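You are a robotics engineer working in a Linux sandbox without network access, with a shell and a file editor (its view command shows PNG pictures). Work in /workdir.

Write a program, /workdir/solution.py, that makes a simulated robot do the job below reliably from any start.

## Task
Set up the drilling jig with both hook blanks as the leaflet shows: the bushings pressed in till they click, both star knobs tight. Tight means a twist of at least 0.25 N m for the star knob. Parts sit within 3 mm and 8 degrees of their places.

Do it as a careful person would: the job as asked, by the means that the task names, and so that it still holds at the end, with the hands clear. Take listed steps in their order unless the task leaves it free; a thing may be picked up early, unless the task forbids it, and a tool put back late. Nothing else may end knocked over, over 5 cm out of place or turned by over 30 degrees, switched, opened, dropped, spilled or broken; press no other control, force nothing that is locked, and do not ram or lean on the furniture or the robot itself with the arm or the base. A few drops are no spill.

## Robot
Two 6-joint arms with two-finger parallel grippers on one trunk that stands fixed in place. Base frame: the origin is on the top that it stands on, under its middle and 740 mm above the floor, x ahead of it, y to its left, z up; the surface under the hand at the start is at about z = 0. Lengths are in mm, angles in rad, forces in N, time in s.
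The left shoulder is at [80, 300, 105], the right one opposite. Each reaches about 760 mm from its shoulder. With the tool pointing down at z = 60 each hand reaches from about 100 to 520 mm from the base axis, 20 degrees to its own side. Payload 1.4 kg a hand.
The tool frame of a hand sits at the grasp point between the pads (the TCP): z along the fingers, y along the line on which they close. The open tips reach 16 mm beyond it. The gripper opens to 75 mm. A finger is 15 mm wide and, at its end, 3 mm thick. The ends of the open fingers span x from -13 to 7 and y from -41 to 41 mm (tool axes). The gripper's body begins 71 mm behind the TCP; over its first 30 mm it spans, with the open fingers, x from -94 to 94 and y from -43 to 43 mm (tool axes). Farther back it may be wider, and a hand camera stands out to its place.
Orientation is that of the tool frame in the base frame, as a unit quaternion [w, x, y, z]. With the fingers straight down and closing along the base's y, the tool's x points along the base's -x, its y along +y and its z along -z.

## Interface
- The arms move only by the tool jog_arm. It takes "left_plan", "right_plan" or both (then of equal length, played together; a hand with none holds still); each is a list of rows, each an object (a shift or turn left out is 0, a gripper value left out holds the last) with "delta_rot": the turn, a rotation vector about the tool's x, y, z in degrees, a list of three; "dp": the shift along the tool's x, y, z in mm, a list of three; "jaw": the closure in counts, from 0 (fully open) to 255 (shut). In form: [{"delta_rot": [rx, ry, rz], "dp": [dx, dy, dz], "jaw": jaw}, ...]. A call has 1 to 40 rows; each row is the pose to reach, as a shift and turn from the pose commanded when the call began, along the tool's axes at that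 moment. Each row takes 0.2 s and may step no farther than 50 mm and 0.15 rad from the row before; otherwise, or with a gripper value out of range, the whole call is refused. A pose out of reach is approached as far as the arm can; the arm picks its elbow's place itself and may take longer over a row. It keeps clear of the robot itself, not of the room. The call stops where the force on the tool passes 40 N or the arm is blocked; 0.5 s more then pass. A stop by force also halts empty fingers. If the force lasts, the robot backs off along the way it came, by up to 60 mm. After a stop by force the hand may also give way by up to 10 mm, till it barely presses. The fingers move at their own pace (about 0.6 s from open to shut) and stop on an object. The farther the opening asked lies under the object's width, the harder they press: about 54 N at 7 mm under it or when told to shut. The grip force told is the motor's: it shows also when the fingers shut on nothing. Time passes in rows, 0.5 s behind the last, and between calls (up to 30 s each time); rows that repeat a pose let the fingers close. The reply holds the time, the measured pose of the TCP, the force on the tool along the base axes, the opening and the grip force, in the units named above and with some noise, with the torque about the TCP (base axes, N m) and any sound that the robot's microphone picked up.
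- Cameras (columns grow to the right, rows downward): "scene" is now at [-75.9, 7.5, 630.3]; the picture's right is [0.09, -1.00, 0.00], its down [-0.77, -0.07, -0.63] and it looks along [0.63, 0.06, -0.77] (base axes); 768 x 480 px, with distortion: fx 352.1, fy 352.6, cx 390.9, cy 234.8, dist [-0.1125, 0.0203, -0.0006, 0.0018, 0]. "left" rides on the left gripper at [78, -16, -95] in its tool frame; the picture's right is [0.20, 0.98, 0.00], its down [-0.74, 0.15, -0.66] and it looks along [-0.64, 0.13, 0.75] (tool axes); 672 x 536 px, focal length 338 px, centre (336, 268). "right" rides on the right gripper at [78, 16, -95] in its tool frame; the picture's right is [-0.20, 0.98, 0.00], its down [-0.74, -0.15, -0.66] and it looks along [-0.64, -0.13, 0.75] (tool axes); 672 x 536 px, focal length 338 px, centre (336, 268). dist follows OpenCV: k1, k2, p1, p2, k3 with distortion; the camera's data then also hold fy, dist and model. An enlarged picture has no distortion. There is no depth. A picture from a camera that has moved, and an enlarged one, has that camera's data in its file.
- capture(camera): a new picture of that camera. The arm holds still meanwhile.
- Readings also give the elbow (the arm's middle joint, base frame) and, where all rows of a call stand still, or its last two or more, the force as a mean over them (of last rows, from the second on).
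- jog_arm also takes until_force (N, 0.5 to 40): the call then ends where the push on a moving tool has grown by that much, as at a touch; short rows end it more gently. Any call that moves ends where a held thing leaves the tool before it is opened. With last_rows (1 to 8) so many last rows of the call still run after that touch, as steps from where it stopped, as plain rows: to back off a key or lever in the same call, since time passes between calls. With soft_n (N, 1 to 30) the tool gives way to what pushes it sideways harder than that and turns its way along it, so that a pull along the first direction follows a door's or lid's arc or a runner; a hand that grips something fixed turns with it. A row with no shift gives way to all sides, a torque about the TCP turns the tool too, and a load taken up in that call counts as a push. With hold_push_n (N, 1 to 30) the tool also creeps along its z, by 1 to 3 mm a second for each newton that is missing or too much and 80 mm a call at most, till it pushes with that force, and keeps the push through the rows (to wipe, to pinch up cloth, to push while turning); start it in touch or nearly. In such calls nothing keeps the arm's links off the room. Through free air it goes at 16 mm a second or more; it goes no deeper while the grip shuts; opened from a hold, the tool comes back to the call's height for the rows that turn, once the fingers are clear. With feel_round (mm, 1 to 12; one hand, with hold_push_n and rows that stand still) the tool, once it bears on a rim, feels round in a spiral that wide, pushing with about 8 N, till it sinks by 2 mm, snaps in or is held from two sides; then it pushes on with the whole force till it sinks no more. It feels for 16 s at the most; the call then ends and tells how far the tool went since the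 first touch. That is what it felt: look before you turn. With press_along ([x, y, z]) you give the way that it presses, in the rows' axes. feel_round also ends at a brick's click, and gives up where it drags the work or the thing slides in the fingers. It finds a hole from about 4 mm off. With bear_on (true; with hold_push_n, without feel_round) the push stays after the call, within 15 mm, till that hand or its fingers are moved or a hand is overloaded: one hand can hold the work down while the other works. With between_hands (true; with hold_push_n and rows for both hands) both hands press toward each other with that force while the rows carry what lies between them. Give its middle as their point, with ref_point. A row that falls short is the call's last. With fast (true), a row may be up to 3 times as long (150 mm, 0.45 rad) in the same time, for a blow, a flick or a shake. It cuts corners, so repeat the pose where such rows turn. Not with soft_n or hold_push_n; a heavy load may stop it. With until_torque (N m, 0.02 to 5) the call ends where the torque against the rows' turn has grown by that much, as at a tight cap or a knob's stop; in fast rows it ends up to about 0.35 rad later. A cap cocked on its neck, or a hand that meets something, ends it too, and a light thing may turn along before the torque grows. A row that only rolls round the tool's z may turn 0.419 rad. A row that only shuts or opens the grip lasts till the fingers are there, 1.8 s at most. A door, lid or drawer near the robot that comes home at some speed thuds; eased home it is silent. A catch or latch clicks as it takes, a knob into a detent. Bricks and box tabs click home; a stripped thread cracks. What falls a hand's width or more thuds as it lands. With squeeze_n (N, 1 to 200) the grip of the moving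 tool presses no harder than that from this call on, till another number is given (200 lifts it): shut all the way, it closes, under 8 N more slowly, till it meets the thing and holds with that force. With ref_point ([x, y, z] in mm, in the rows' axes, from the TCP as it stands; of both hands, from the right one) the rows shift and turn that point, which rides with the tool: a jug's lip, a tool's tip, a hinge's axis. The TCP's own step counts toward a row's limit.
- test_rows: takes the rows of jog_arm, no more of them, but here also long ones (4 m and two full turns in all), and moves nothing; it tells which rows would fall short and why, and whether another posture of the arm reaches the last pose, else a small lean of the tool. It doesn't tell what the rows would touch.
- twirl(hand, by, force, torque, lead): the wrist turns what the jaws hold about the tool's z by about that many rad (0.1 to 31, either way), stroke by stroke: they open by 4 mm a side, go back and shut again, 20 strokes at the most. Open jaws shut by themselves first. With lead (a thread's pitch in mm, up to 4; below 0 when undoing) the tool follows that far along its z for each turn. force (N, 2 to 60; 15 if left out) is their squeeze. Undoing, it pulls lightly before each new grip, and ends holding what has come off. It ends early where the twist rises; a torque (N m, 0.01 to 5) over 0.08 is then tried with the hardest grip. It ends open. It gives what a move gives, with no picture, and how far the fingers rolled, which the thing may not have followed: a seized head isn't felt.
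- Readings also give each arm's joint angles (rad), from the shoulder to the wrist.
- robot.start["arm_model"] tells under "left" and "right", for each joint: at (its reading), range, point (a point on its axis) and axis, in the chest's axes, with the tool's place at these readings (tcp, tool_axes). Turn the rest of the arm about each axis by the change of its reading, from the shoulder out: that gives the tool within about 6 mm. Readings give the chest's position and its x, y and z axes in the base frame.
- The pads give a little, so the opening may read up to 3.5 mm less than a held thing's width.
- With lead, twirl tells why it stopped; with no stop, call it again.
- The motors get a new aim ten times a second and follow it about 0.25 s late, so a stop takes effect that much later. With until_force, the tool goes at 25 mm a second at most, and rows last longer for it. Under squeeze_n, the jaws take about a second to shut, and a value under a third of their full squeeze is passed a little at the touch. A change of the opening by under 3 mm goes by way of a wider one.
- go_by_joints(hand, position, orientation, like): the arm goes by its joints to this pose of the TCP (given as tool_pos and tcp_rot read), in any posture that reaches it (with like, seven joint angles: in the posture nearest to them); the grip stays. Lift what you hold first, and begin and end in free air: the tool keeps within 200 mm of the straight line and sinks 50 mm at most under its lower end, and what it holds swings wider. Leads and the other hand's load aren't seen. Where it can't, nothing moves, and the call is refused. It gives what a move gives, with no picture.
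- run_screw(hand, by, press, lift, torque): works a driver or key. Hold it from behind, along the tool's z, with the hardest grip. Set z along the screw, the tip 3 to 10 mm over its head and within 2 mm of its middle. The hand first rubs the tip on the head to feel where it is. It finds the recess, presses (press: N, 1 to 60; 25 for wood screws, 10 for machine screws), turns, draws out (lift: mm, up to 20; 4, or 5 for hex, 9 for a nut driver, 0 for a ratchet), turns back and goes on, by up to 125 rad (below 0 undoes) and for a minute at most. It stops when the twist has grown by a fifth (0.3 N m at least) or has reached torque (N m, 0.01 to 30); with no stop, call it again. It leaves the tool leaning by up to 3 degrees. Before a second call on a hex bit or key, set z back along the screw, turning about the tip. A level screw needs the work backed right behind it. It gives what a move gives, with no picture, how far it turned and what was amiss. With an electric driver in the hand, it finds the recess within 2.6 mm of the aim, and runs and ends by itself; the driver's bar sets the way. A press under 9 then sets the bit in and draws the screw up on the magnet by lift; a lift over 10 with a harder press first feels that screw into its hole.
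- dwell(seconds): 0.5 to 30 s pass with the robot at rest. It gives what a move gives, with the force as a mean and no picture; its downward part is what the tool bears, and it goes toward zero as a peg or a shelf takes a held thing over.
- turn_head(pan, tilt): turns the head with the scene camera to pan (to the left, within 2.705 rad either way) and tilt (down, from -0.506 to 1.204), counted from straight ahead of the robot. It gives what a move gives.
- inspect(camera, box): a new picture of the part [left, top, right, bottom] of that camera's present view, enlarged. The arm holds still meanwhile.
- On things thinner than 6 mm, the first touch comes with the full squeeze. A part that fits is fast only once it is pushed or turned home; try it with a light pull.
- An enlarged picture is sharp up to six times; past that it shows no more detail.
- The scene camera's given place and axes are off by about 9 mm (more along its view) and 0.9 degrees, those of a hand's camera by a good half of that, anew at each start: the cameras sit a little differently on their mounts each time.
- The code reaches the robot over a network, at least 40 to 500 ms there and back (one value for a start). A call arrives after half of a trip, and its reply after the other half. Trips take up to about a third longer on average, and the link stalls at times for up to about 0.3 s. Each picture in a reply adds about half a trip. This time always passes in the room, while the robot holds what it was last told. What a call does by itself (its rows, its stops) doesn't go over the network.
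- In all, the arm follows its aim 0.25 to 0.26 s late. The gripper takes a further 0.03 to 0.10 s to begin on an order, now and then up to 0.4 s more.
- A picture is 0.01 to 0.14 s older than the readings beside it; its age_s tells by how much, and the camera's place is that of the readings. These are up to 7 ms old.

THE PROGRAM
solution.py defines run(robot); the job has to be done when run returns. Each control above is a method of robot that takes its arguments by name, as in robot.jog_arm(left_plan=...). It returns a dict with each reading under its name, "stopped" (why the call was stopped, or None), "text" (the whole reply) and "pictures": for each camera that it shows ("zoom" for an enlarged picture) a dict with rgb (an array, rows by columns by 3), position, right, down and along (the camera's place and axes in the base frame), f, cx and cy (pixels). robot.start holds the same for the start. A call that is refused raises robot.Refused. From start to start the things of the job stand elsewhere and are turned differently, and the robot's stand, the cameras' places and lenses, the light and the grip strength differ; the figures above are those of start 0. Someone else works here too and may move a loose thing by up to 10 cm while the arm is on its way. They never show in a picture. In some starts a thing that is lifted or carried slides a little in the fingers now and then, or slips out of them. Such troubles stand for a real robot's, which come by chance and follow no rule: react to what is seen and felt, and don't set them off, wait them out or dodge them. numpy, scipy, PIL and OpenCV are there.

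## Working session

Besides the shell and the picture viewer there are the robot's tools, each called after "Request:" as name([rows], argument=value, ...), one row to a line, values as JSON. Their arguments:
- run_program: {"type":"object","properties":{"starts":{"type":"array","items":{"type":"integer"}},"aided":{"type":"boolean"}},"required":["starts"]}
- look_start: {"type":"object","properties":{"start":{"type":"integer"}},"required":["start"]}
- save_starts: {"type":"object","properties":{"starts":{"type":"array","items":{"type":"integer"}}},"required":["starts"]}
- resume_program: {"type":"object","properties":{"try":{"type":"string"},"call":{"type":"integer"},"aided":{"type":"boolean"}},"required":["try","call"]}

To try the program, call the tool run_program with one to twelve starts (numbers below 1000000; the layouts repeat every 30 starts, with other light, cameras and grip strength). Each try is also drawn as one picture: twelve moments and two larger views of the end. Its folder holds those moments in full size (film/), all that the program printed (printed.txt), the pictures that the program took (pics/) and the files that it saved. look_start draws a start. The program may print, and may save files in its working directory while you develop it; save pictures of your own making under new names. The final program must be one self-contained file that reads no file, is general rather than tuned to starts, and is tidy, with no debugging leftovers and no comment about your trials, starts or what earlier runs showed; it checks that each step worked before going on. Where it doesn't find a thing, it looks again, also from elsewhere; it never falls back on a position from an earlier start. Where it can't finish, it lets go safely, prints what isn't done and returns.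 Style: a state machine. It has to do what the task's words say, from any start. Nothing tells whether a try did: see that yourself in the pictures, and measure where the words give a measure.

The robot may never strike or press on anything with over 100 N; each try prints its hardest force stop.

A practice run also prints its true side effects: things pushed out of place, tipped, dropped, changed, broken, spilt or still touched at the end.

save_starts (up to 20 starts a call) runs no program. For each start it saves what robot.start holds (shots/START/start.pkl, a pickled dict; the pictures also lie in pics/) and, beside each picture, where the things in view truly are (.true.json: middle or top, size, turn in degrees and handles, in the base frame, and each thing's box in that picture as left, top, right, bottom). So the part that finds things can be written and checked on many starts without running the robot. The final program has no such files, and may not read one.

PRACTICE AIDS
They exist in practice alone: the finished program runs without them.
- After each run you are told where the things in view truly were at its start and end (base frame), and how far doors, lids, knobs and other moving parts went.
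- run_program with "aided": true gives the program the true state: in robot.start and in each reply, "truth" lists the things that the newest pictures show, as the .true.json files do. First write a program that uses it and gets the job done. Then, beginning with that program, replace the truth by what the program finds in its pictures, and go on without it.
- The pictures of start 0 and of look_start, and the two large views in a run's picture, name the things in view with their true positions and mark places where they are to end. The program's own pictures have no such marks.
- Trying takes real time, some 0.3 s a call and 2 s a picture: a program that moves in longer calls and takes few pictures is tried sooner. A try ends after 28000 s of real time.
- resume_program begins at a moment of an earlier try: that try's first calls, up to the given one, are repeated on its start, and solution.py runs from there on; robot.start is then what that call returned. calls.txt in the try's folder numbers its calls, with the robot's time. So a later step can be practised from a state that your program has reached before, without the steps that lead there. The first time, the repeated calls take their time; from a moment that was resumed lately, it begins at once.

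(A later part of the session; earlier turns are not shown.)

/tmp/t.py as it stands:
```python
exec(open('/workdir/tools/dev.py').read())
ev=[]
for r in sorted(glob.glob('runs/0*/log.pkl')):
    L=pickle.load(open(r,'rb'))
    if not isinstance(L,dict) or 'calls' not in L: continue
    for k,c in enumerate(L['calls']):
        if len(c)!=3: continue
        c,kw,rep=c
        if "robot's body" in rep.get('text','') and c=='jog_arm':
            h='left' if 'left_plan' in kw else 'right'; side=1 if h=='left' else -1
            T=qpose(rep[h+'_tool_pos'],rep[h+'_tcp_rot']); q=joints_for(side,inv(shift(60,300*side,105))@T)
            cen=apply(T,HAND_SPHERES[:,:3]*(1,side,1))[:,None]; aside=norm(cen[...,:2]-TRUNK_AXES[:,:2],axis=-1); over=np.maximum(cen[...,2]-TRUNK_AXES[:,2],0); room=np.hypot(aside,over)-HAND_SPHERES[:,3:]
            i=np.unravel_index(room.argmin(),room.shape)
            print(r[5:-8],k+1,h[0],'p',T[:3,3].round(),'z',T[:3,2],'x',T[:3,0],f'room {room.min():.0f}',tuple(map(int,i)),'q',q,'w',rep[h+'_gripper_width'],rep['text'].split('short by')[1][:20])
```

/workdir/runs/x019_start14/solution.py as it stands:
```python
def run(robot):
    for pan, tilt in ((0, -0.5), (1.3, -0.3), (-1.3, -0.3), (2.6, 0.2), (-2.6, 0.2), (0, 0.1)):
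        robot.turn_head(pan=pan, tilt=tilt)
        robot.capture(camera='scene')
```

```bash
cd /workdir && cat src/c_models.py src/h_find.py
```

```text
# ---------------------------------------------------------------------------
# The workplace, in the frame of the build board (origin on the table under its middle)
# ---------------------------------------------------------------------------

BOTH = (1, -1)
BOARD_SIZE, BOARD_TOP = (260, 680), 11.0
BASE_TOP, STUD_TOP = 29.0, 70.0
STUD_X, STUD_Y = -5.0, 98.0
THREAD_LENGTH, LEAD = 7.3, 1.25 / (2 * math.pi)     # the lead is in mm for each rad
BASE_PLACE = shift(15)
LEAFLET_WIDTH, LEAFLET_DEPTH, LEAFLET_HEIGHT = 420.0, 150.0, 265.0

TABLE = Shape([block('table', -415, 370, -600, 600, -20, 0)], 200)
SURROUNDS = Shape([block('unknown', 355, 420, -700, 700, 0, 700), block('unknown', -480, 420, -700, -590, 0, 700),
                   block('unknown', -480, 420, 610, 700, 0, 80)], 200)
BOARD = Shape([block('board', -130, 130, -340, 340, 0, BOARD_TOP)], 2.5)
FITTINGS = Shape([solid for s in BOTH for solid in (
    block('cleat', -7, 37, s * 121, s * 131, BOARD_TOP, 19.2),
    block('cleat', 15 + s * 56, 15 + s * 66, -40, 40, BOARD_TOP, 19.2),
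    block('cleat', s * 80, s * 88, 166, 234, BOARD_TOP, 19),
    block('cleat', s * 80, s * 88, -200, -160, BOARD_TOP, 19),
    ('cleat', walls(rectangle(s * 35 - 15, s * 35 + 15, -255, -225), BOARD_TOP, 22),
     [walls(circle(6.9, s * 35, -240), BOARD_TOP, 22)]))])
BASE = Shape([block('base', -55, 55, -120, 120, BOARD_TOP, BASE_TOP),
              block('fence', -38, -23.4, -79.8, 79.8, BASE_TOP - 1, 34.1),
              *(('steel', turned([(3.95, BASE_TOP), (3.95, STUD_TOP - 0.9), (3.05, STUD_TOP)], STUD_X, s * STUD_Y), [])
                for s in BOTH)])
LEAFLET = Shape([('paper', [ring(rectangle(x, x + 4, -LEAFLET_WIDTH / 2, LEAFLET_WIDTH / 2), z)
                            for x, z in ((0, 0), (LEAFLET_DEPTH, LEAFLET_HEIGHT))], [])], 4)

# ---------------------------------------------------------------------------
# The robot's outward shape
# ---------------------------------------------------------------------------

POST = Shape([('robot', [*turned([(58, 0), (58, 20), (36, 24)]), ring(circle(36, -150), 480)], [])], 200)
PEDESTAL = Shape([('robot', turned([(37, -105), (37, -70), (48, -60), (48, 60)]), [])], 200)
FOOT_CORNERS = ((27, 92, 0), (-27, 92, 90), (-27, -92, 180), (27, -92, 270))
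FOOT = Shape([('foot', walls(np.vstack([arc(x, y, 8, a, a + 90, 4) for x, y, a in FOOT_CORNERS]), -105, -104.6), [])], 2.5)
LIMBS = [Shape([block('robot', *box)], 200) for box in (
    (-45, 45, -48, 48, -40, 310), (-45, 285, -45, 45, -40, 105), (-40, 40, -45, 45, -110, 40), (-95, 110, -50, 50, -190, 16))]

TIP = 16.0
FULL_OPENING = 75.0
# Sections of a finger in the tool frame: z, back and front x, inner and outer y from the pad.
FINGER_SECTIONS = np.array([(-60.8, -88.0, 4.0, 5.45, 25.2), (-48.7, -63.4, 6.0, 3.07, 23.2),
                            (-11.4, -28.7, 6.66, 0.64, 7.05), (11.6, -8.7, 6.3, -0.25, 3.3),
                            (TIP, -3.4, 5.85, 0.0, 2.64)])
PALM = Shape([block('finger', -92, 4, -45, 45, -100, -70)], 200)


def finger_shape(side, with_carriage):
    rings = [ring(rectangle(back, front, *sorted((side * inner, side * outer))), z)
             for z, back, front, inner, outer in FINGER_SECTIONS]
    carriage = [block('finger', -15.8, 6.3, -35.4 * side, 22.9 * side, -68.8, -63)] if with_carriage else []
    return Shape([('finger', rings, []), *carriage], 1.0)


FINGERS = {(side, carriage): finger_shape(side, carriage) for side in BOTH for carriage in (False, True)}


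def finger_points(opening, levels):
    """Points on both fingers' sections at these levels."""
    points = []
    for z in levels:
        back, front, inner, outer = (np.interp(z, FINGER_SECTIONS[:, 0], column) for column in FINGER_SECTIONS.T[1:])
        points.append(lattice((back, inner + opening / 2, z), (front, outer + opening / 2, z), 7 - z / 8))
    points = np.vstack(points)
    return np.vstack([points, points * (1, -1, 1)])


def hand_points(side, opening):
    """Points on the fingertips, on the rest of the fingers, and on the body and its camera."""
    body = np.vstack([lattice((-92, -45, -100), (6, 45, -70), 30), lattice((-80, -36, -170), (-8, 36, -130), 40),
                      lattice((66, -14, -116), (94, 14, -90), 14) - (0, 16 * side, 0)])
    return finger_points(opening, (TIP, 11.6, 6)), finger_points(opening, (-2, -11, -23, -36, -49, -61)), body


# ---------------------------------------------------------------------------
# The parts: their shapes, their symmetries and the ways to grip them
# ---------------------------------------------------------------------------

LEAN_STEP = 7.5 * DEG
LEANS = np.arange(0, 360, 7.5) * DEG


@dataclass
class Pinch:
    """The fingers close along an axis of the part through a centre, from any side round that axis."""
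    centre: tuple
    axis: int
    width: float
    depths: tuple       # how far the tips may reach past the centre, best first
    cost: float = 0.0   # only from a pinch that costs nothing does a part go onto the jig

    def opening(self, skew=0.0):
        return min(self.width + 13 + 35 * abs(skew), FULL_OPENING)


@dataclass
class Grip:
    tool: np.ndarray    # in the part's frame
    pinch: Pinch
    cost: float


class Kind:
    """A kind of part. Its frame lies in its middle, with z up as it sits in the jig."""

    def __init__(self, name, solids, pieces, fold, pinches, rests, spacing=1.5, spins=(np.eye(4),)):
        self.name, self.shape = name, Shape(solids, spacing)
        self.spins = spins      # turns that its silhouette does not tell apart
        self.pieces = [np.vstack(rings) for rings in pieces]
        # A part is known by the colour of its last solid.
        self.material, mark, _ = solids[-1]
        self.marks = self.pieces if len(solids) == 1 else [np.vstack(mark)]
        self.area = ConvexHull(np.vstack(self.marks)[:, :2]).volume
        self.round = fold > 2
        self.twins = turn(Z, np.arange(fold) * 360 / fold * DEG)
        self.rests = rests
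        self.size = np.ptp(self.shape.vertices, axis=0)
        self.radius = norm(self.shape.vertices, axis=1).max()
        self.long = self.radius > 60
        self.bulk = lattice(-self.size / 2, self.size / 2, 10)
        self.attitudes = list(self._attitudes(fold))
        hulls = [ConvexHull(piece).equations for piece in self.pieces]
        self.grips = [self._grip(pinch, flip, rank, lean, hulls) for pinch in pinches
                      for flip in (BOTH if fold == 1 or pinch.axis == Z else (1,))
                      for rank in range(len(pinch.depths)) for lean in LEANS]

    def _attitudes(self, fold):
        """The ways in which the part may lie, each with its odds."""
        if self.round:
            tilts = [turn(Y, tilt * DEG) for tilt in (0, 25, 50, 75, 100, 125, 155, 180)]
        else:
            tilts = [turn(X, tilt * DEG) for tilt in ((0, 90, 180, 270) if len(self.rests) > 1 else (0,))]
        for number, tilt in enumerate(tilts):
            count = max(round(16 * norm(tilt[:2, 2])), 1) if self.round else round(self.radius / 1.5 / fold)
            for yaw in np.arange(count) * 360 / count / (1 if self.round else fold):
                yield turn(Z, yaw * DEG) @ tilt, 0.95 if number else 1.0

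    @staticmethod
    def _grip(pinch, flip, rank, lean, hulls):
        y, z = flip * np.eye(3)[pinch.axis], -np.eye(3)[Y if pinch.axis == Z else Z]
        square = pose(pinch.centre, np.stack([np.cross(y, z), y, z], 1))
        tool = square @ turn(Y, lean) @ shift(z=pinch.depths[rank] - TIP)
        fingers = apply(tool, finger_points(pinch.width + 4, (TIP, 10, 4, -2, -8, -14, -20, -30, -40)))
        blocked = any(np.any(np.all(fingers @ hull[:, :3].T + hull[:, 3] < 1, 1)) for hull in hulls)
        return Grip(tool, pinch, math.inf if blocked else 0.6 * rank + pinch.cost)

    def lowest(self, T):
        return apply(T, self.shape.vertices)[:, 2].min()

    def highest(self, T):
        return apply(T, self.shape.vertices)[:, 2].max()

    def clearance(self, T):
        """How far the fingers have to rise from a grip to be clear of the part."""
        return self.highest(T) - T[2, 3] + 12

    def nearest_twin(self, goal, T):
        """Of the poses that look just like the goal, the one that T reaches with the least turn."""
        if self.round:
            return pose(goal[:3, 3], rot_matrix(turn_onto(T[:3, 2], goal[:3, 2])) @ T[:3, :3])
        twins = goal @ self.twins
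        return twins[np.argmin(gap(twins, T)[1])]


ROLLS = turn(X, np.array([0, 22, -22, 45, -45]) * DEG)


def long_pinches(middle, width, depths):
    return [Pinch((middle, 0, 0), Y, width, depths), *(Pinch((s * 45, 0, 0), Y, width, depths[::2], 3) for s in BOTH)]


def nest_plate():
    outside = walls(rectangle(-112, 112, -26, 26), -4, 4)
    holes = [walls(circle(4.6, s * STUD_Y, -8), -4, 4) for s in BOTH]
    pocket = np.array([(-35.7, -20.7), (35.7, -20.7), (35.7, 20.7), (5, 20.7), (5, 4.7), (-35.7, 4.7)])
    pockets = [walls(pocket + (s * 43, 0), -4, 4) for s in BOTH]
    return Kind('nest plate', [('red', outside, holes + pockets)], [outside], 1,
                long_pinches(-2, 52, (2.5, 1.2, 0, -1)), [np.eye(4)], spins=ROLLS)


def guide_bar():
    outside = walls(rectangle(-112, 112, -14, 14), -5, 5)
    holes = [walls(circle(r, s * x), -5, 5) for s in BOTH for r, x in ((4.3, STUD_Y), (6, 43))]
    return Kind('guide bar', [('steel', outside, holes), block('blue', -26, 26, -8, 8, 4.8, 5.1)], [outside], 2,
                long_pinches(0, 28, (3.3, 2, 0.5)), [np.eye(4)], spins=ROLLS)


def hook_blank():
    heel, tip = arc(28, -13, 7, -90, 0, 6), arc(27.2, 12.2, 7.8, 0, 170, 11)
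    outline = np.vstack([[(-35, -20)], heel, tip, arc(11.3, 12.7, 8.9, -12, -80, 5), [(10.5, 3.8), (-35, 3.8)]])
    shank, hook = np.vstack([[(-35, -20)], heel, [(35, 3.8), (-35, 3.8)]]), np.vstack([[(16, 3.8), (35, 3.8)], tip])
    pinches = [Pinch((-6, -8, 4.5), Y, 24, (3.8, 2.3, 0.8)), Pinch((-25, -8, 4.5), Y, 24, (4, 1), 3), Pinch((25, 0, 4.5), Y, 40, (4, 1), 3),
               Pinch((0, -8, 0), Z, 19, (5,), 3), Pinch((0, -4.5, 0), X, 70, (5, 3), 7)]
    return Kind('hook blank', [('blank', walls(outline, -9.4, 9.4), [])],
                [walls(shank, -9.4, 9.4), walls(hook, -9.4, 9.4)], 1, pinches, [np.eye(4), turn(X, 90 * DEG)], 1.0)


def drill_bushing():
    outside = turned([(4.8, -9), (6, -7.8), (6, 0), (8.2, 0), (9, 0.8), (9, 8.2), (8.2, 9)])
    bore = turned([(3.2, -9), (2.5, -8.3), (2.5, 8.3), (3.2, 9)])
    pinches = [Pinch((0, 0, 4.8), Y, 18, (2.6, 1.3)), Pinch((0, 0, -4.5), Y, 12, (2.6, 1.3), 3), Pinch((0, 0, 0), Z, 18, (2,), 5)]
    return Kind('drill bushing', [('brass', outside, [bore])], [outside[:3], outside[3:]], 24,
                pinches, [np.eye(4), turn(Y, 90 * DEG)], 0.6)


def star_knob():
    def section(z, radius, lobes=0.0):
        a = np.arange(40) * 9 * DEG
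        return ring(circle(1, count=40) * (radius + lobes * np.cos(5 * a))[:, None], z - 12.5)

    outside = [section(0, 10.3), section(10.5, 10.3), section(10.5, 16.5, 1.7), section(12.9, 19, 1.7),
               section(21.8, 19, 1.7), section(25, 16.5, 1.7)]
    return Kind('star knob', [('black', outside, [turned([(4.2, -12.5), (4.2, 11.6), (5.1, 12.5)])])],
                [outside[:2], outside[2:]], 20, [Pinch((0, 0, 5), Y, 40, (6.5, 3.5)), Pinch((0, 0, 0), Z, 25, (6, 2), 5)],
                [np.eye(4), turn(Y, 90 * DEG)], 1.0, turn(Z, np.array([0, 24, 48]) * DEG))


KINDS = PLATE, BLANK, BAR, BUSHING, KNOB = nest_plate(), hook_blank(), guide_bar(), drill_bushing(), star_knob()


@dataclass(eq=False)
class Thing:
    name: str
    shape: Shape
    pose: np.ndarray
    kind: Kind = None


@dataclass(eq=False)
class Seat:
    """A place in the jig, given in the frame of the base or of the part that carries it."""
    name: str
    kind: Kind
    host: str
    place: np.ndarray
    entry: float        # how far over its place the part first meets the jig
    let_go: float = 0.0  # how far over its place the fingers have to leave it
    part: Thing = None
    done: bool = False
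    fast: bool = False  # whether a bushing has clicked, or a knob is tight


def leaflet_steps():
    """The seats in the leaflet's order, the left one of a pair first."""
    sides = (('left', 1), ('right', -1))
    return [
        Seat('nest plate', PLATE, 'base', shift(STUD_X + 8, 0, 33) @ turn(Z, -90 * DEG), 41, 4),
        *(Seat(f'{name} blank', BLANK, 'nest plate', shift(-43 * s, 0, 5.5), 8, 0.5) for name, s in sides),
        Seat('guide bar', BAR, 'base', shift(STUD_X, 0, 53) @ turn(Z, -90 * DEG), 22),
        *(Seat(f'{name} bushing', BUSHING, 'guide bar', shift(-43 * s, 0, 5), 9) for name, s in sides),
        *(Seat(f'{name} knob', KNOB, 'base', shift(STUD_X, STUD_Y * s, 70.5), 12, THREAD_LENGTH) for name, s in sides)]



# ---------------------------------------------------------------------------
# Finding things whose place is not yet known
# ---------------------------------------------------------------------------

LARGE_SURFACES = [MATERIALS.index(name) for name in ('table', 'board', 'base')]
SCREENS = [MATERIALS.index(name) for name in ('unknown', 'robot', 'finger', 'paper')]


def find_board(view):
    """The rough pose of the board, from the green patches that fit within its size."""
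    redness = cv2.blur(tones(view.rgb)[..., 1], (3, 3))
    green = cv2.morphologyEx((redness < np.median(redness) - 0.11).astype(np.uint8), cv2.MORPH_OPEN, np.ones((3, 3)))
    outlines = cv2.findContours(green, cv2.RETR_EXTERNAL, cv2.CHAIN_APPROX_SIMPLE)[0]
    points = np.zeros((0, 2), np.float32)
    for outline in sorted(outlines, key=cv2.contourArea, reverse=True)[:6]:
        more = np.vstack([points, view.on_plane(outline[:, 0], BOARD_TOP)[:, :2]]).astype(np.float32)
        if np.all(np.sort(cv2.minAreaRect(more)[1]) < np.add(BOARD_SIZE, 45)):
            points = more
    if not len(points):
        raise Trouble('the build board is not in view')
    middle, _, angle = cv2.minAreaRect(points)
    return shift(*middle) @ turn(Z, ((angle + 45) % 90 - 45) * DEG)


def find_leaflet(view, bodies):
    """The pose of the leaflet, which stands somewhere behind the board."""
    guesses = [shift(167, y) for y in range(-160, 161, 40)]
    fits = [align([view], {**bodies, 'leaflet': (LEAFLET, T)}, ['leaflet'], T[:3, 3], (8, 16, 0.1, 0.1, 0.1, 3))
            for T in guesses]
    fit, guess = max(zip(fits, guesses), key=lambda pair: pair[0].support)
    if fit.support < 0.6:
        raise Trouble('the leaflet is not in view')
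    return fit.move @ guess


def evened_tones(view, material):
    """The tones of a view, less its colour cast and the slow changes of light across it."""
    tone = tones(view.rgb)
    v, u = np.nonzero(np.isin(material[::6, ::6], LARGE_SURFACES))
    if len(u) < 200:
        return tone
    excess = tone[6 * v, 6 * u] - COLOURS[material[6 * v, 6 * u], :3]
    tone, excess = tone - np.median(excess, 0), excess - np.median(excess, 0)

    def powers(u, v):
        u, v = np.broadcast_arrays(2 * u / view.width - 1, 2 * v / view.height - 1)
        return np.stack([u * 0 + 1, u, v, u * u, u * v, v * v], -1).astype(np.float32)

    terms, light = powers(6 * u, 6 * v), np.zeros((6, 3))
    for _ in range(4):
        weight = 1 / (1 + np.sum(((excess - terms @ light) / (0.12, 0.05, 0.05)) ** 2, 1, keepdims=True)) ** 2
        light = np.linalg.solve(terms.T @ (weight * terms) + 10 * np.eye(6), terms.T @ (weight * excess))
    return tone - powers(np.arange(view.width), np.arange(view.height)[:, None]) @ light.astype(np.float32)


@dataclass
class Find:
    pose: np.ndarray
    score: float        # how sure it is that there is such a part
    merit: float        # how well this attitude explains the picture


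class Finder:
    """Finds the loose parts of one kind that a view shows in front of the given bodies."""

    def __init__(self, view, kind, bodies, terrain):
        self.view, self.kind, self.bodies, self.terrain = view, kind, bodies, terrain
        drawing = Drawing(view, bodies)
        material = drawing.materials[drawing.face]
        tone = evened_tones(view, material)
        play = np.ones((2 * round(2 * view.f * np.median(drawing.nearness)) + 3,) * 2, np.uint8)
        rivals = 0.3 * np.max([likeness(tone, MATERIALS.index(other.material)) for other in KINDS if other is not kind], 0)
        for number in np.setdiff1d(material, SCREENS):
            near = cv2.dilate((material == number).astype(np.uint8), play) > 0
            rivals[near] = np.maximum(rivals[near], likeness(tone[near], number))
        self.open = cv2.dilate(np.isin(material, SCREENS).astype(np.uint8), play) == 0
        # From -1 to 1 for each pixel: whether it suits the part rather than anything else that may be there.
        odds = (likeness(tone, MATERIALS.index(kind.material)) + 0.02) / (rivals + 0.02)
        self.clues = (np.clip(np.log(odds), -1, 1) * self.open).astype(np.float32)

    def finds(self, expected=None, within=math.inf):
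        """All the parts in view, or within reach of an expected pose, the surest first."""
        blobs = cv2.morphologyEx((self.clues > 0.4).astype(np.uint8), cv2.MORPH_OPEN, np.ones((3, 3)))
        _, labels, stats, middles = cv2.connectedComponentsWithStats(blobs)
        finds = []
        for k in 1 + np.argsort(-stats[1:, cv2.CC_STAT_AREA])[:8]:
            place = self.ground(middles[k])
            area = stats[k, cv2.CC_STAT_AREA] * (self.view.project(place)[1] / self.view.f) ** 2
            fresh = all(norm(find.pose[:3, 3] - place) > 0.8 * self.kind.radius for find in finds)
            if fresh and area > 0.12 * self.kind.area and (expected is None or norm(place - expected[:3, 3]) < within):
                guesses = self.guesses(place, 2 if self.kind.long else 6) + ([] if expected is None else [expected])
                tries = [self.fitted(T @ spin, labels == k) for T in guesses for spin in self.kind.spins]
                finds.append(max(tries, key=lambda find: find.merit * (1.1 if self.agree(find.pose, expected) else 1)))
        return sorted(finds, key=lambda find: -find.score)

    def agree(self, T, expected):
        return expected is not None and gap(self.kind.nearest_twin(expected, T), T)[1] < 20 * DEG

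    def ground(self, uv):
        """The middle of a part that lies on the terrain behind a pixel."""
        levels = np.arange(70.0, -1, -1)
        points = np.array([self.view.on_plane(uv, z + self.kind.size[Z] / 2) for z in levels])
        return points[np.argmax((levels <= self.terrain.height(points, -6) + 0.5) | (levels == 0))]

    def guesses(self, place, count):
        """The few unlike poses near a place whose silhouettes cover the most clues."""
        view, kind = self.view, self.kind
        middle, depth = view.project(place)
        reach = 1.25 * kind.radius * view.f / depth
        scale, half = min(30 / reach, 1.0), round(min(30, reach))
        warp = np.column_stack([np.eye(2) * scale, 2 * half - middle * scale])
        patch = cv2.warpAffine(cv2.blur(self.clues, (int(1 / scale) | 1,) * 2), warp, (4 * half, 4 * half))
        ranked = []
        for attitude, odds in kind.attitudes:
            T = shift(*view.on_plane(middle, place[Z] - kind.size[Z] / 2 - kind.lowest(attitude))) @ attitude
            silhouette = np.zeros((2 * half, 2 * half), np.float32)
            for mark in kind.marks:
                uv = (view.project(apply(T, mark))[0] - middle) * scale + half
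                cv2.fillConvexPoly(silhouette, cv2.convexHull((16 * uv).astype(np.int32)), 1, shift=4)
            _, covered, _, spot = cv2.minMaxLoc(cv2.matchTemplate(patch, silhouette, cv2.TM_CCORR))
            T[:3, 3] = view.on_plane(middle + (np.array(spot) - half) / scale, T[2, 3])
            ranked.append((covered * odds, T))
        ranked = [T for _, T in sorted(ranked, key=lambda pair: -pair[0])]
        guesses = [T for side in BOTH for T in [T for T in ranked if side * T[2, 2] > 0.999][:1]]
        for T in ranked:
            if len(guesses) < count and all(gap(kind.nearest_twin(other, T), T)[1] > 35 * DEG for other in guesses):
                guesses.append(T)
        return guesses

    def fitted(self, T, blob):
        """The pose near T in which the part's edges meet the picture's, and how well it covers its blob."""
        kind = self.kind
        sigma = (7, 4, 4, 8, 4, 3) if kind.long else (2, 2, 2, 10, 10, 7)
        fit = align([self.view], {**self.bodies, 'part': (kind.shape, T)}, ['part'], T[:3, 3], sigma, T[:3, :3])
        T = fit.move @ T
        drawing = Drawing(self.view, {'part': (kind.shape, T)})
        drawn = (drawing.materials == MATERIALS.index(kind.material))[drawing.face] & self.open
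        agreement = np.sum(self.clues[drawn] + 1) / 2 / max(np.sum(drawn | blob), 1)
        whole = cv2.contourArea(cv2.convexHull(self.view.project(apply(T, np.vstack(kind.marks)))[0].astype(np.float32)))
        score = fit.support * agreement * min(2.5 * drawn.sum() / (whole + 1), 1)
        merit = math.sqrt(score) * self.resemblance(drawing, T, drawn | blob) * (1 if abs(T[2, 2]) > 0.98 else 0.93)
        return Find(self.rested(T), score, merit)

    def resemblance(self, drawing, T, region):
        """How well all edges of the drawn part, the inner ones too, correlate with the picture's in a region."""
        edges = Edges(drawing, {'part': (self.kind.shape, T)}, ['part'], 1)
        blur = max(0.45 * self.view.f / self.view.project(T[:3, 3])[1], 1.0)
        left, top, width, height = cv2.boundingRect(cv2.dilate(region.astype(np.uint8), np.ones((9, 9), np.uint8)))
        if not len(edges.uv) or not width:
            return 0.0
        box = np.s_[top:top + height, left:left + width]
        down, across = np.gradient(cv2.GaussianBlur(tones(self.view.rgb[box]), (0, 0), 0.4 * blur), axis=(0, 1))
        slope = (across + 1j * down) * blur
        seen = np.sum(slope ** 2, -1) / (np.sum(np.abs(slope) ** 2, -1) + 0.01)
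        drawn = np.zeros(self.open.shape, complex)
        u, v = np.round(edges.uv).astype(int).T
        drawn[v, u] = (edges.normal @ (1, 1j)) ** 2
        inside = (cv2.dilate(region[box].astype(np.uint8), np.ones((5, 5), np.uint8)) & self.open[box])[..., None]
        a, b = (cv2.GaussianBlur(np.dstack([field.real, field.imag]), (0, 0), k * blur) * inside for field, k in ((seen, 0.5), (drawn[box], 0.9)))
        return max(np.sum(a * b) / (norm(a) * norm(b) + 1e-9), 0.0)

    def rested(self, T):
        """Level a pose that is nearly level, and slide it along its line of sight till it rests on the terrain."""
        for axis in [Z] if self.kind.round else [Y, Z]:
            tilt = turn_onto(T[:3, axis], UP * np.sign(T[2, axis]))
            if norm(tilt) < (10 if self.kind.round else 5) * DEG and abs(T[Z, X]) * self.kind.radius < 4:
                T = about(T[:3, 3], tilt) @ T
        sight = T[:3, 3] - self.view.pose[:3, 3]
        moves = np.arange(-15, 15, 0.25)[:, None] * sight / sight[2]
        room = self.terrain.room(apply(T, self.kind.shape.points[::3]) + moves[:, None], -2, 0)
        return shift(*moves[np.argmin(np.abs(room))]) @ T
```

```bash
cd /workdir && ls exp dev tools runs | tr '\n' ' ' && cat tools/dev.py && cat dev/log.py && cat tools/build.py && ls runs/017* && head -c 2500 runs/017*/printed.txt
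```

```text
dev: aided.py log.py selfmap.py x_data.py x_ins.py x_knob.py  exp: base.py e1.py e2.py e3.py e4.py kin.py util.py  runs: 001_start0 003_start0 004_start0 004_start13 004_start8 005_start12 005_start8 006_start8 007_start8 008_start8 009_start8 010_start0 010_start8 011_start0 012_start1 012_start11 012_start13 012_start14 012_start16 012_start18 012_start19 012_start2 012_start3 012_start5 012_start7 012_start9 013_start0 014_start0 015_start0 015_start13 015_start16 015_start2 015_start4 015_start8 016_start0 016_start13 016_start14 016_start16 016_start2 016_start4 016_start8 016_start9 017_start0 017_start8 018_start0 018_start13 018_start14 018_start16 018_start2 018_start4 018_start8 018_start9 020_start1 020_start10 020_start13 020_start14 020_start16 020_start18 020_start19 020_start2 020_start3 020_start5 020_start6 020_start7 x019_start14  tools: P.json Q.json att.py build.py bundle.pkl bundle.py dev.py fake.py finds.py fingerfit.py fits.py geom.py kincheck.py kinfit.py kinfit2.py labels.txt mont.py palette.py pics.py plantest.py refit.py resume.py resurvey.py state.py sub.py summ.py survey.py tr.sh twist.py import pickle, glob, json, os, sys, time
exec(''.join(open(f).read() for f in sorted(glob.glob('/workdir/src/*.py'))))
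np.set_printoptions(precision=2,suppress=True,linewidth=170)
def qpose(p,q): return pose(p,Rotation.from_quat(np.roll(q,-1)).as_matrix())
def overlay(view,bodies,names,out=None,sc=1):
    d=Drawing(view,bodies); e=Edges(d,bodies,names,2)
    im=cv2.resize(np.clip(view.rgb[...,::-1],0,255).astype(np.uint8),None,fx=sc,fy=sc,interpolation=cv2.INTER_CUBIC)
    for (u,v),o in zip(e.uv,e.outline): cv2.circle(im,(int(((u+.5)*sc-.5)*16),int(((v+.5)*sc-.5)*16)),10,(255,0,255) if o else (0,255,255),-1,cv2.LINE_AA,4)
    if out: cv2.imwrite(out,im)
    return im
def grid(ims,cols,out,sc=1):
    ims=[cv2.resize(i,None,fx=sc,fy=sc,interpolation=cv2.INTER_AREA) for i in ims]
    H=max(i.shape[0] for i in ims);W=max(i.shape[1] for i in ims); M=np.zeros(((len(ims)+cols-1)//cols*H,cols*W,3),np.uint8)
    for k,i in enumerate(ims): M[k//cols*H:k//cols*H+i.shape[0],k%cols*W:k%cols*W+i.shape[1]]=i
    cv2.imwrite(out,M)
NAMED={'red nest plate':PLATE,'guide bar':BAR,'hook blank':BLANK,'drill bushing':BUSHING,'star knob':KNOB}
def truth(s): return json.load(open(f'shots/{s%30}/pics/000_scene.true.json'))['things']
class FakeRobot:
    Refused=RuntimeError
    def __init__(s,n): s.start=pickle.load(open(f'shots/{n}/start.pkl','rb'))
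def load(run):
    """log of a run, with the picture files of its fits resolved"""
    run=run if run.startswith('runs') else glob.glob(f'runs/{run}*')[0]
    L=pickle.load(open(run+'/log.pkl','rb')); L['run']=run
    files=[f for f in sorted(glob.glob(run+'/pics/*.png')) if not os.path.basename(f).startswith('000_')]
    names=[f'{k+2:03d}_'+('zoom' if c=='inspect' else kw['camera'])+'.png' for k,(c,kw,r) in enumerate(L['calls']) if c in('capture','inspect')]
    L['files']=dict(zip(names,files[len(files)-len(names):])); return L
def view_of(L,meta,T): return View({**meta,'rgb':cv2.imread(L['files'][meta['file']])[...,::-1]},T.copy())
def unpacked(b): return {n:(eval(s),T) for n,(s,T) in b.items()}
def fit_args(L,k):
    f=L['fits'][k]; return [view_of(L,*v) for v in f['views']],unpacked(f['bodies']),f['names'],f['pivot'],f['sigma'],f['axes'],f['riders']
def fit_picture(L,k,sc=1):
    f=L['fits'][k]; views,bodies,names,*_=fit_args(L,k)
    moved={n:(s,f['move']@T if n in names or n in f['riders'] else T) for n,(s,T) in bodies.items()}
    im=overlay(views[0],moved,names,sc=sc); cv2.putText(im,f"{k} {names[0]} {f['support']:.2f}",(5,20),0,.6,(0,0,255),2); return im
# ---- development only: logging
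import pickle, time, traceback
np.set_printoptions(precision=2, suppress=True, linewidth=200)
LOG = {'calls': [], 'fits': [], 'states': []}
SHAPES = {id(v): k for k, v in dict(TABLE=TABLE, BOARD=BOARD, FITTINGS=FITTINGS, BASE=BASE, LEAFLET=LEAFLET, POST=POST, PEDESTAL=PEDESTAL, FOOT=FOOT, PALM=PALM).items()}
SHAPES.update({id(v): f'FINGERS[{k}]' for k, v in FINGERS.items()}); SHAPES.update({id(v): f'LIMBS[{k}]' for k, v in enumerate(LIMBS)})
for _n in ('PLATE', 'BLANK', 'BAR', 'BUSHING', 'KNOB'):
    SHAPES[id(eval(_n))] = _n; SHAPES[id(eval(_n).shape)] = _n + '.shape'
    SHAPES.update({id(g): f'{_n}.grips[{k}]' for k, g in enumerate(eval(_n).grips)})
NOW = {'job': None, 'truth': None}
VERBOSE = True
say, TRACE = print, []
def print(*a): TRACE.append(' '.join(map(str, a)))
_call = Link.call
def call(self, control, **kw):
    reply = _call(self, control, **kw)
    n = len(LOG['calls']) + 1
    for name, p in reply.get('pictures', {}).items(): p['file'] = f'{n + 1:03d}_{name}.png'
    if reply.get('truth'): NOW['truth'] = reply['truth']
    LOG['calls'].append((control, kw, {k: v for k, v in reply.items() if k not in ('pictures', 'truth')}))
    if control not in ('capture', 'inspect', 'turn_head') and VERBOSE:
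        h = kw.get('hand') or ('left' if 'left_plan' in kw else 'right'); arm = NOW['job'].arms[h == 'right']
        rows = kw.get(h + '_plan', [])
        extra = [l for l in reply['text'].split('\n') if not l.startswith(('time:', 'left_', 'right_', 'chest', 'head', 'left joints', 'right joints', 'truth'))]
        print(f"    #{n} t{reply['time']:.1f} {control[:5]} {h[0]} n{len(rows)}", {k: v for k, v in kw.items() if 'plan' not in k and k != 'press_along'} or '', 'tool', arm.tool[:3, 3], 'F', reply[h + '_wrist_force'], 'Tz', reply[h + '_torque'][2], 'w', arm.width, reply[h + '_grasp_force'], reply['stopped'] or '', ' | '.join(extra)[:400])
    return reply
Link.call = call
_view = View.__init__
def view_init(self, picture, T):
    _view(self, picture, T); self.meta = {k: v for k, v in picture.items() if k != 'rgb'}
View.__init__ = view_init
def packed(bodies): return {n: (SHAPES.get(id(s)), T.copy()) for n, (s, T) in bodies.items()}
_align = align
def align(views, bodies, names, pivot, sigma, axes=np.eye(3), riders=(), **kw):
    t = time.process_time(); fit = _align(views, bodies, names, pivot, sigma, axes, riders, **kw)
    LOG['fits'].append(dict(views=[(v.meta, v.pose.copy()) for v in views], bodies=packed(bodies), names=list(names), pivot=np.array(pivot, float), sigma=np.array(sigma, float), axes=axes.copy(), riders=list(riders), move=fit.move, support=fit.support, count=fit.count))
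    if VERBOSE and names[0] not in ('part', 'leaflet'): print(f"      fit{len(LOG['fits']) - 1} {views[0].meta.get('file')} {names[0]} sup {fit.support:.2f} n{fit.count}", (apply(fit.move, pivot) - pivot) @ axes, rot_vector(fit.move) @ axes / DEG, f'{time.process_time() - t:.1f}s')
    return fit
def freeze(o, seen):
    if isinstance(o, Link): return ('@', 'LINK')
    if isinstance(o, (Planner, Terrain)): return None
    if isinstance(o, Counter): return ('@', 'Counter()')
    if isinstance(o, View): return ('@view', o.meta, o.pose.copy(), o.rgb.shape)
    if isinstance(o, State): return ('@', 'State.' + o.name)
    if isinstance(o, (Shape, Kind, Grip)): return ('@', SHAPES[id(o)])
    if isinstance(o, (list, tuple)): return type(o)(freeze(x, seen) for x in o)
    if isinstance(o, dict): return {k: freeze(v, seen) for k, v in o.items()}
    if hasattr(o, '__dict__'):
        if id(o) in seen: return ('@ref', seen[id(o)])
        seen[id(o)] = len(seen)
        return ('@obj', type(o).__name__, seen[id(o)], freeze(o.__dict__, seen))
    return o
def thaw(o, seen, link):
    if isinstance(o, tuple) and o and isinstance(o[0], str) and o[0].startswith('@'):
        if o[0] == '@': return link if o[1] == 'LINK' else eval(o[1])
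        if o[0] == '@view': return View({**o[1], 'rgb': np.zeros(o[3])}, o[2])
        if o[0] == '@ref': return seen[o[1]]
        x = seen[o[2]] = object.__new__(eval(o[1])); x.__dict__.update(thaw(o[3], seen, link)); return x
    if isinstance(o, (list, tuple)): return type(o)(thaw(x, seen, link) for x in o)
    if isinstance(o, dict): return {k: thaw(v, seen, link) for k, v in o.items()}
    return o
def logged(state):
    inner = getattr(Job, state.name.lower())
    def method(self):
        n = len(LOG['calls']); tr = self.transfer
        LOG['states'].append((n, state.name, freeze(self, {}), {k: v for k, v in self.link.readings.items() if k not in ('pictures', 'truth', 'arm_model')}))
        print(f"== [{len(LOG['states']) - 1}] call {n} t{self.link.readings['time']:.0f} {state.name}", self.seat.name if self.seat else '', f'{tr.arm.name} lean {math.degrees(math.atan2(-tr.pick[2, 0], -tr.pick[2, 2])):.0f} skew {tr.skew / DEG:.0f} pinch {tr.grip.pinch.centre} {tr.grip.pinch.axis} final {tr.final}' if tr and state.name in ('APPROACH', 'GRASP') else '')
        return inner(self)
    setattr(Job, state.name.lower(), method)
for _s in State:
    if _s is not State.END: logged(_s)
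_finds = Finder.finds
def finds(self, *a):
    t = time.process_time(); out = _finds(self, *a)
    LOG.setdefault('finds', []).append(dict(view=(self.view.meta, self.view.pose.copy()), kind=SHAPES[id(self.kind)], bodies=packed(self.bodies), args=a, out=[(f.pose, f.score) for f in out]))
    print(f"      find{len(LOG['finds']) - 1} {self.view.meta.get('file')} {self.kind.name} {time.process_time() - t:.1f}s", *(f"| {f.score:.2f} {f.pose[:3, 3].round(1)} t{math.degrees(math.acos(np.clip(f.pose[2, 2], -1, 1))):.0f} y{heading(f.pose) / DEG:.0f}" for f in out if f.score > .15))
    return out
Finder.finds = finds
_misfit = Job.misfit
def misfit(self, T):
    out = _misfit(self, T); print('   misfit', np.round(out, 1)); return out
Job.misfit = misfit
_wind = Job.wind
def wind(self, seat, depth, **kw):
    z = seat.part.pose[2, 3]; out = _wind(self, seat, depth, **kw); print(' knob', seat.name, round(out[0], 2), out[1], 'counted', round(z - LEAD * out[0], 2), 'seen', seat.part.pose[:3, 3]); return out
Job.wind = wind
RESUME = None
def run(robot):
    NOW['truth'] = robot.start.get('truth')
    job, state = Job(robot), State.ORIENT
    if RESUME:
        import base64, zlib
        n, name, frozen, readings = pickle.loads(zlib.decompress(base64.b64decode(RESUME)))
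        link = job.link; link.readings = {**readings, **robot.start}
        fresh = job; job = thaw(frozen, {}, link); state = State[name]
        for a, b in [(job, fresh), (job.sight, fresh.sight), (job.world, fresh.world), *zip(job.arms, fresh.arms), *zip(job.world.seats, fresh.world.seats)]:
            for k, v in b.__dict__.items(): a.__dict__.setdefault(k, v)
        if job.part and job.seat and job.part.name in job.world.things: job.planner = Planner(job.world, job.arms, job.part, job.seat)
    NOW['job'] = job
    try:
        job.run(state)
    except Exception:
        say(traceback.format_exc()[-600:]); print(traceback.format_exc())
    finally:
        for arm in job.arms: print(arm.name, 'errors', arm.model.errors[:3], arm.model.errors[3:] / DEG, 'mount', arm.mount[:3, 3])
        LOG['world'] = packed(job.world.bodies())
        pickle.dump(LOG, open('log.pkl', 'wb')); open('trace.txt', 'w').write('\n'.join(TRACE) + '\n')
        say(' / '.join(t[:110] for t in TRACE if not t.startswith((' ', '==', 'left errors', 'right errors')))[-700:])
import glob,sys
src=''.join(open(f).read() for f in sorted(glob.glob('/workdir/src/*.py'))).rstrip()+'\n'
extra=''.join('\n\n'+open(f).read() for f in sys.argv[1:])
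open('/workdir/solution.py','w').write(src+extra)
compile(src+extra,'solution.py','exec')
print(len(src.split('\n')),'lines')
runs/017_start0:
calls.txt
film
film.png
map.pkl
pics
printed.txt
solution.py

runs/017_start8:
calls.txt
film
film.png
map.pkl
pics
printed.txt
solution.py
==> runs/017_start0/printed.txt <==
left hand would fall short: row 5 (row 5: the arm would meet the robot's body; short by 28.0 mm and 0.035 rad; no clear posture reaches the last pose from here)
left hand would fall short: row 5 (row 5: the arm would meet the robot's body; short by 64.0 mm and 0.105 rad; no clear posture reaches the last pose from here; it does with the tool turned by [0.122, 0.471, 0.192] rad about the base axes)

==> runs/017_start8/printed.txt <==
left hand would fall short: row 5 (row 5: the arm would meet the robot's body; short by 57.0 mm and 0.227 rad; no clear posture reaches the last pose from here)
every row is in reach
```

```bash
cd /workdir && OMP_NUM_THREADS=1 python /tmp/t.py; cat src/a_math.py
```

```text
016_start13 71 l p [144. 240.  69.] z [ 0.04  0.09 -1.  ] x [0.22 0.97 0.09] room -5 (0, 0) q [ 1.04 -0.52  2.45  1.27  1.65 -0.75] w 36.9  4.0 mm and 0.0 rad)
016_start13 78 l p [154. 233.  92.] z [ 0.11  0.05 -0.99] x [0.21 0.97 0.07] room 12 (0, 0) q [ 1.06 -0.55  2.37  1.31  1.69 -0.73] w 36.9  15.0 mm and 0.07 ra
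016_start13 85 l p [153. 234.  93.] z [ 0.1   0.04 -0.99] x [0.22 0.97 0.07] room 11 (0, 0) q [ 1.05 -0.55  2.36  1.32  1.68 -0.74] w 36.9  13.0 mm and 0.052 r
016_start13 92 l p [152. 234.  96.] z [ 0.1   0.05 -0.99] x [0.22 0.97 0.07] room 12 (0, 0) q [ 1.06 -0.55  2.35  1.33  1.68 -0.73] w 36.9  15.0 mm and 0.07 ra
016_start13 99 l p [154. 232.  93.] z [ 0.11  0.04 -0.99] x [0.21 0.98 0.06] room 13 (0, 0) q [ 1.05 -0.55  2.36  1.31  1.68 -0.74] w 36.9  15.0 mm and 0.07 ra
016_start13 106 l p [154. 235.  96.] z [ 0.12  0.04 -0.99] x [0.22 0.97 0.06] room 12 (0, 0) q [ 1.06 -0.57  2.36  1.33  1.69 -0.74] w 36.9  17.0 mm and 0.07 ra
016_start13 113 l p [154. 234.  96.] z [ 0.11  0.05 -0.99] x [0.22 0.97 0.07] room 12 (0, 0) q [ 1.06 -0.56  2.36  1.33  1.69 -0.74] w 36.9  17.0 mm and 0.07 ra
016_start13 120 l p [154. 234.  96.] z [ 0.12  0.04 -0.99] x [0.22 0.97 0.06] room 12 (0, 0) q [ 1.06 -0.57  2.36  1.33  1.69 -0.74] w 36.9  17.0 mm and 0.07 ra
016_start13 127 l p [152. 233.  97.] z [ 0.11  0.04 -0.99] x [0.21 0.98 0.06] room 13 (0, 0) q [ 1.06 -0.56  2.35  1.33  1.68 -0.73] w 36.9  16.0 mm and 0.07 ra
016_start13 134 l p [154. 233.  95.] z [ 0.12  0.04 -0.99] x [0.22 0.97 0.06] room 12 (0, 0) q [ 1.06 -0.57  2.36  1.32  1.69 -0.74] w 36.9  17.0 mm and 0.07 ra
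016_start13 141 l p [152. 234.  98.] z [ 0.11  0.04 -0.99] x [0.22 0.97 0.06] room 13 (0, 0) q [ 1.06 -0.57  2.35  1.33  1.69 -0.73] w 36.9  17.0 mm and 0.07 ra
016_start13 148 l p [156. 234.  94.] z [ 0.12  0.04 -0.99] x [0.21 0.97 0.06] room 12 (0, 0) q [ 1.04 -0.56  2.37  1.31  1.69 -0.75] w 36.9  16.0 mm and 0.07 ra
016_start13 155 l p [155. 235.  97.] z [ 0.11  0.04 -0.99] x [0.21 0.97 0.06] room 13 (0, 0) q [ 1.04 -0.57  2.36  1.33  1.69 -0.75] w 36.9  18.0 mm and 0.07 ra
016_start13 162 l p [152. 233.  96.] z [ 0.11  0.04 -0.99] x [0.22 0.97 0.07] room 12 (0, 0) q [ 1.07 -0.56  2.36  1.33  1.69 -0.73] w 36.9  18.0 mm and 0.07 ra
018_start14 418 r p [  5. -59. 222.] z [-0.1   0.49 -0.87] x [ 0.96 -0.17 -0.21] room 106 (0, 2) q [ 2.02 -0.41  1.84  1.2   1.7  -0.92] w 75.0  32.0 mm and 0.07 ra
020_start13 74 l p [141. 206.  34.] z [ 0.04  0.08 -1.  ] x [0.22 0.97 0.09] room 14 (0, 0) q [ 1.16 -0.35  2.49  1.05  1.64 -0.63] w 52.8  5.0 mm and 0.0 rad)
020_start13 86 l p [139. 205.  36.] z [ 0.06  0.21 -0.97] x [0.22 0.95 0.22] room 19 (0, 0) q [ 1.24 -0.21  2.44  1.1   1.7  -0.55] w 52.8  10.0 mm and 0.0 rad
020_start13 98 l p [141. 206.  35.] z [ 0.04  0.09 -1.  ] x [0.22 0.97 0.1 ] room 14 (0, 0) q [ 1.16 -0.34  2.49  1.06  1.64 -0.63] w 52.8  7.0 mm and 0.0 rad)
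020_start13 111 l p [141. 224.  70.] z [-0.17  0.42 -0.89] x [-0.56  0.7   0.43] room 31 (0, 0) q [0.92 0.01 2.22 1.36 1.69 0.02] w 61.8  3.0 mm and 0.122 ra
020_start13 129 l p [140. 205.  35.] z [ 0.06  0.21 -0.98] x [0.22 0.95 0.22] room 19 (0, 0) q [ 1.24 -0.21  2.44  1.09  1.7  -0.55] w 52.8  8.0 mm and 0.0 rad)
020_start13 142 l p [141. 224.  70.] z [-0.17  0.42 -0.89] x [-0.57  0.7   0.43] room 31 (0, 0) q [0.92 0.01 2.22 1.36 1.69 0.03] w 61.8  3.0 mm and 0.14 rad
020_start13 154 l p [141. 205.  34.] z [ 0.03  0.09 -1.  ] x [0.23 0.97 0.09] room 15 (0, 0) q [ 1.16 -0.34  2.49  1.05  1.64 -0.64] w 52.8  6.0 mm and 0.0 rad)
020_start14 72 l p [ 27. 189.  79.] z [ 0.59  0.01 -0.81] x [0.8  0.09 0.59] room 14 (0, 0) q [ 2.53 -0.01  2.3   1.39  1.91 -0.42] w 52.9  17.0 mm and 0.0 rad
020_start14 86 l p [ 31. 188.  79.] z [ 0.6 -0.  -0.8] x [0.8  0.09 0.59] room 12 (0, 0) q [ 2.53 -0.02  2.32  1.38  1.93 -0.42] w 52.9  18.0 mm and 0.0 rad
020_start14 100 l p [ 70. 186.  69.] z [-0.01  0.47 -0.88] x [-0.08  0.88  0.47] room 20 (0, 2) q [1.5  0.07 2.18 1.37 1.59 0.02] w 75.0  13.0 mm and 0.0 rad
020_start14 114 l p [ 37. 183.  79.] z [ 0.6  -0.02 -0.8 ] x [0.8  0.11 0.59] room 12 (0, 0) q [ 2.5  -0.03  2.33  1.37  1.95 -0.44] w 52.9  19.0 mm and 0.017 r
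020_start14 128 l p [ 69. 189.  71.] z [-0.02  0.47 -0.88] x [-0.07  0.88  0.47] room 22 (0, 2) q [1.51 0.06 2.19 1.39 1.59 0.01] w 75.0  15.0 mm and 0.0 rad
020_start14 141 l p [ 36. 183.  79.] z [ 0.37 -0.02 -0.93] x [0.92 0.1  0.37] room 12 (0, 0) q [ 2.39 -0.26  2.36  1.31  1.84 -0.61] w 52.9  12.0 mm and 0.0 rad
020_start14 152 l p [ 16. 148. 132.] z [ 0.54 -0.54 -0.65] x [0.82 0.5  0.27] room 56 (0, 0) q [ 2.67 -0.18  2.26  1.41  2.38  0.11] w 52.9  4.0 mm and 0.017 ra
020_start14 165 l p [ 71. 186.  71.] z [-0.01  0.45 -0.89] x [-0.08  0.89  0.45] room 22 (0, 2) q [1.5  0.05 2.18 1.38 1.59 0.01] w 75.0  17.0 mm and 0.017 r
020_start14 178 l p [ 35. 186.  81.] z [ 0.24 -0.02 -0.97] x [0.91 0.36 0.22] room 16 (0, 0) q [ 2.27 -0.36  2.36  1.29  1.77 -0.5 ] w 61.9  17.0 mm and 0.0 rad
020_start14 191 l p [104. 201.  78.] z [-0.47 -0.04 -0.88] x [-0.87  0.19  0.46] room 13 (0, 0) q [ 0.56 -0.13  2.32  1.35  1.28  0.32] w 46.0  18.0 mm and 0.0 rad
020_start14 262 l p [ 73. 183.  71.] z [-0.01  0.43 -0.9 ] x [-0.06  0.9   0.43] room 22 (0, 2) q [ 1.49  0.03  2.19  1.37  1.59 -0.01] w 75.0  9.0 mm and 0.052 ra
020_start14 285 l p [ 33. 186.  79.] z [ 0.59  0.01 -0.8 ] x [0.8  0.1  0.59] room 13 (0, 0) q [ 2.5  -0.01  2.31  1.38  1.92 -0.44] w 52.9  16.0 mm and 0.017 r
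020_start14 299 l p [ 36. 185.  79.] z [ 0.5  -0.01 -0.87] x [0.86 0.1  0.49] room 10 (0, 0) q [ 2.46 -0.14  2.35  1.35  1.9  -0.52] w 52.9  17.0 mm and 0.052 r
020_start14 313 l p [ 69. 187.  71.] z [-0.02  0.46 -0.89] x [-0.08  0.88  0.47] room 22 (0, 2) q [1.5  0.06 2.18 1.38 1.58 0.02] w 75.0  15.0 mm and 0.0 rad
020_start14 326 l p [ 35. 185.  80.] z [ 0.37 -0.02 -0.93] x [0.92 0.1  0.37] room 11 (0, 0) q [ 2.4  -0.26  2.36  1.32  1.84 -0.6 ] w 52.9  12.0 mm and 0.0 rad
020_start14 340 l p [ 68. 187.  68.] z [-0.02  0.47 -0.88] x [-0.08  0.88  0.47] room 20 (0, 2) q [1.51 0.07 2.19 1.37 1.58 0.02] w 75.0  12.0 mm and 0.0 rad
020_start14 354 l p [ 38. 184.  81.] z [ 0.25 -0.02 -0.97] x [0.91 0.36 0.22] room 16 (0, 0) q [ 2.25 -0.36  2.36  1.29  1.78 -0.51] w 61.9  18.0 mm and 0.0 rad
020_start14 368 l p [ 30. 186.  78.] z [ 0.69  0.   -0.72] x [0.72 0.1  0.69] room 15 (0, 0) q [ 2.55  0.11  2.29  1.41  1.97 -0.36] w 52.9  17.0 mm and 0.0 rad
020_start14 381 l p [104. 206.  78.] z [-0.47 -0.03 -0.88] x [-0.87  0.2   0.46] room 9 (0, 0) q [ 0.55 -0.14  2.33  1.36  1.29  0.29] w 46.0  17.0 mm and 0.0 rad
020_start14 394 l p [ 72. 184.  70.] z [-0.02  0.46 -0.89] x [-0.09  0.88  0.46] room 21 (0, 2) q [1.49 0.06 2.18 1.38 1.59 0.01] w 75.0  14.0 mm and 0.017 r
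020_start14 407 l p [ 34. 184.  80.] z [ 0.59 -0.01 -0.81] x [0.8  0.1  0.59] room 14 (0, 0) q [ 2.5  -0.02  2.32  1.38  1.94 -0.45] w 52.9  17.0 mm and 0.0 rad
020_start3 72 l p [144. 192.  40.] z [ 0.26  0.4  -0.88] x [-0.17  0.92  0.37] room 20 (1, 0) q [ 1.35  0.04  2.32  1.15  1.92 -0.04] w 36.9  8.0 mm and 0.0 rad)
"""Sets up the drilling jig as its leaflet shows.

All that is known of the room is kept as solids in the frame of the build
board. Cameras, arms and parts are located by fitting these solids to the edges
in the pictures, and each part is steered onto its seat under the hand's camera.
"""

import contextlib
import enum
import itertools
import math
from collections import Counter
from dataclasses import dataclass

import cv2
import numpy as np
from scipy.spatial import ConvexHull
from scipy.spatial.transform import Rotation

# ---------------------------------------------------------------------------
# Poses (4 x 4 matrices, millimetres)
# ---------------------------------------------------------------------------

DEG = math.pi / 180
UP = np.array([0.0, 0.0, 1.0])
X, Y, Z = 0, 1, 2
inv = np.linalg.inv
norm = np.linalg.norm


class Trouble(Exception):
    """A step did not go as intended."""


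class NoWay(Trouble):
    """A move was not begun, as the arm cannot make it."""


def pose(position=(0, 0, 0), rotation=None):
    T = np.eye(4)
    T[:3, 3] = position
    if rotation is not None:
        T[:3, :3] = rotation
    return T


def shift(x=0.0, y=0.0, z=0.0):
    return pose((x, y, z))


def turn(axis, angle):
    """Rotation about X, Y or Z; an array of angles gives an array of poses."""
    c, s = np.cos(angle), np.sin(angle)
    i, j = (axis + 1) % 3, (axis + 2) % 3
    T = np.zeros(np.shape(angle) + (4, 4)) + np.eye(4)
    T[..., i, i], T[..., i, j], T[..., j, i], T[..., j, j] = c, -s, s, c
    return T


def rot_matrix(vector):
    return cv2.Rodrigues(np.asarray(vector, float))[0]


def rot_vector(T):
    return Rotation.from_matrix(T[..., :3, :3]).as_rotvec()


def about(point, vector, move=(0, 0, 0)):
    """Turn by a rotation vector about a point, then shift."""
    R = rot_matrix(vector)
    return pose(point - R @ point + move, R)


def apply(T, points):
    """Move points by a pose, or a list of points by each of many poses."""
    origin = T[:3, 3] if T.ndim == 2 else T[..., None, :3, 3]
    return np.asarray(points, float) @ np.swapaxes(T[..., :3, :3], -1, -2) + origin


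def heading(T):
    return math.atan2(T[1, 0], T[0, 0])


def angle_between(a, b):
    return math.atan2(norm(np.cross(a, b)), np.dot(a, b))


def turn_onto(a, b):
    """The shortest rotation vector that takes direction a to direction b."""
    axis = np.cross(a, b)
    return axis / max(norm(axis), 1e-12) * angle_between(a, b)


def gap(A, B):
    """Distance and angle between poses."""
    cos = (np.sum(A[..., :3, :3] * B[..., :3, :3], (-1, -2)) - 1) / 2
    return norm(A[..., :3, 3] - B[..., :3, 3], axis=-1), np.arccos(np.clip(cos, -1, 1))


def between(A, B, count):
    """Poses in so many even steps along the straight line from A to B."""
    vector, move = rot_vector(B @ inv(A)), B[:3, 3] - A[:3, 3]
    return np.array([about(A[:3, 3], vector * k, move * k) @ A for k in np.arange(1, count + 1) / count])
```

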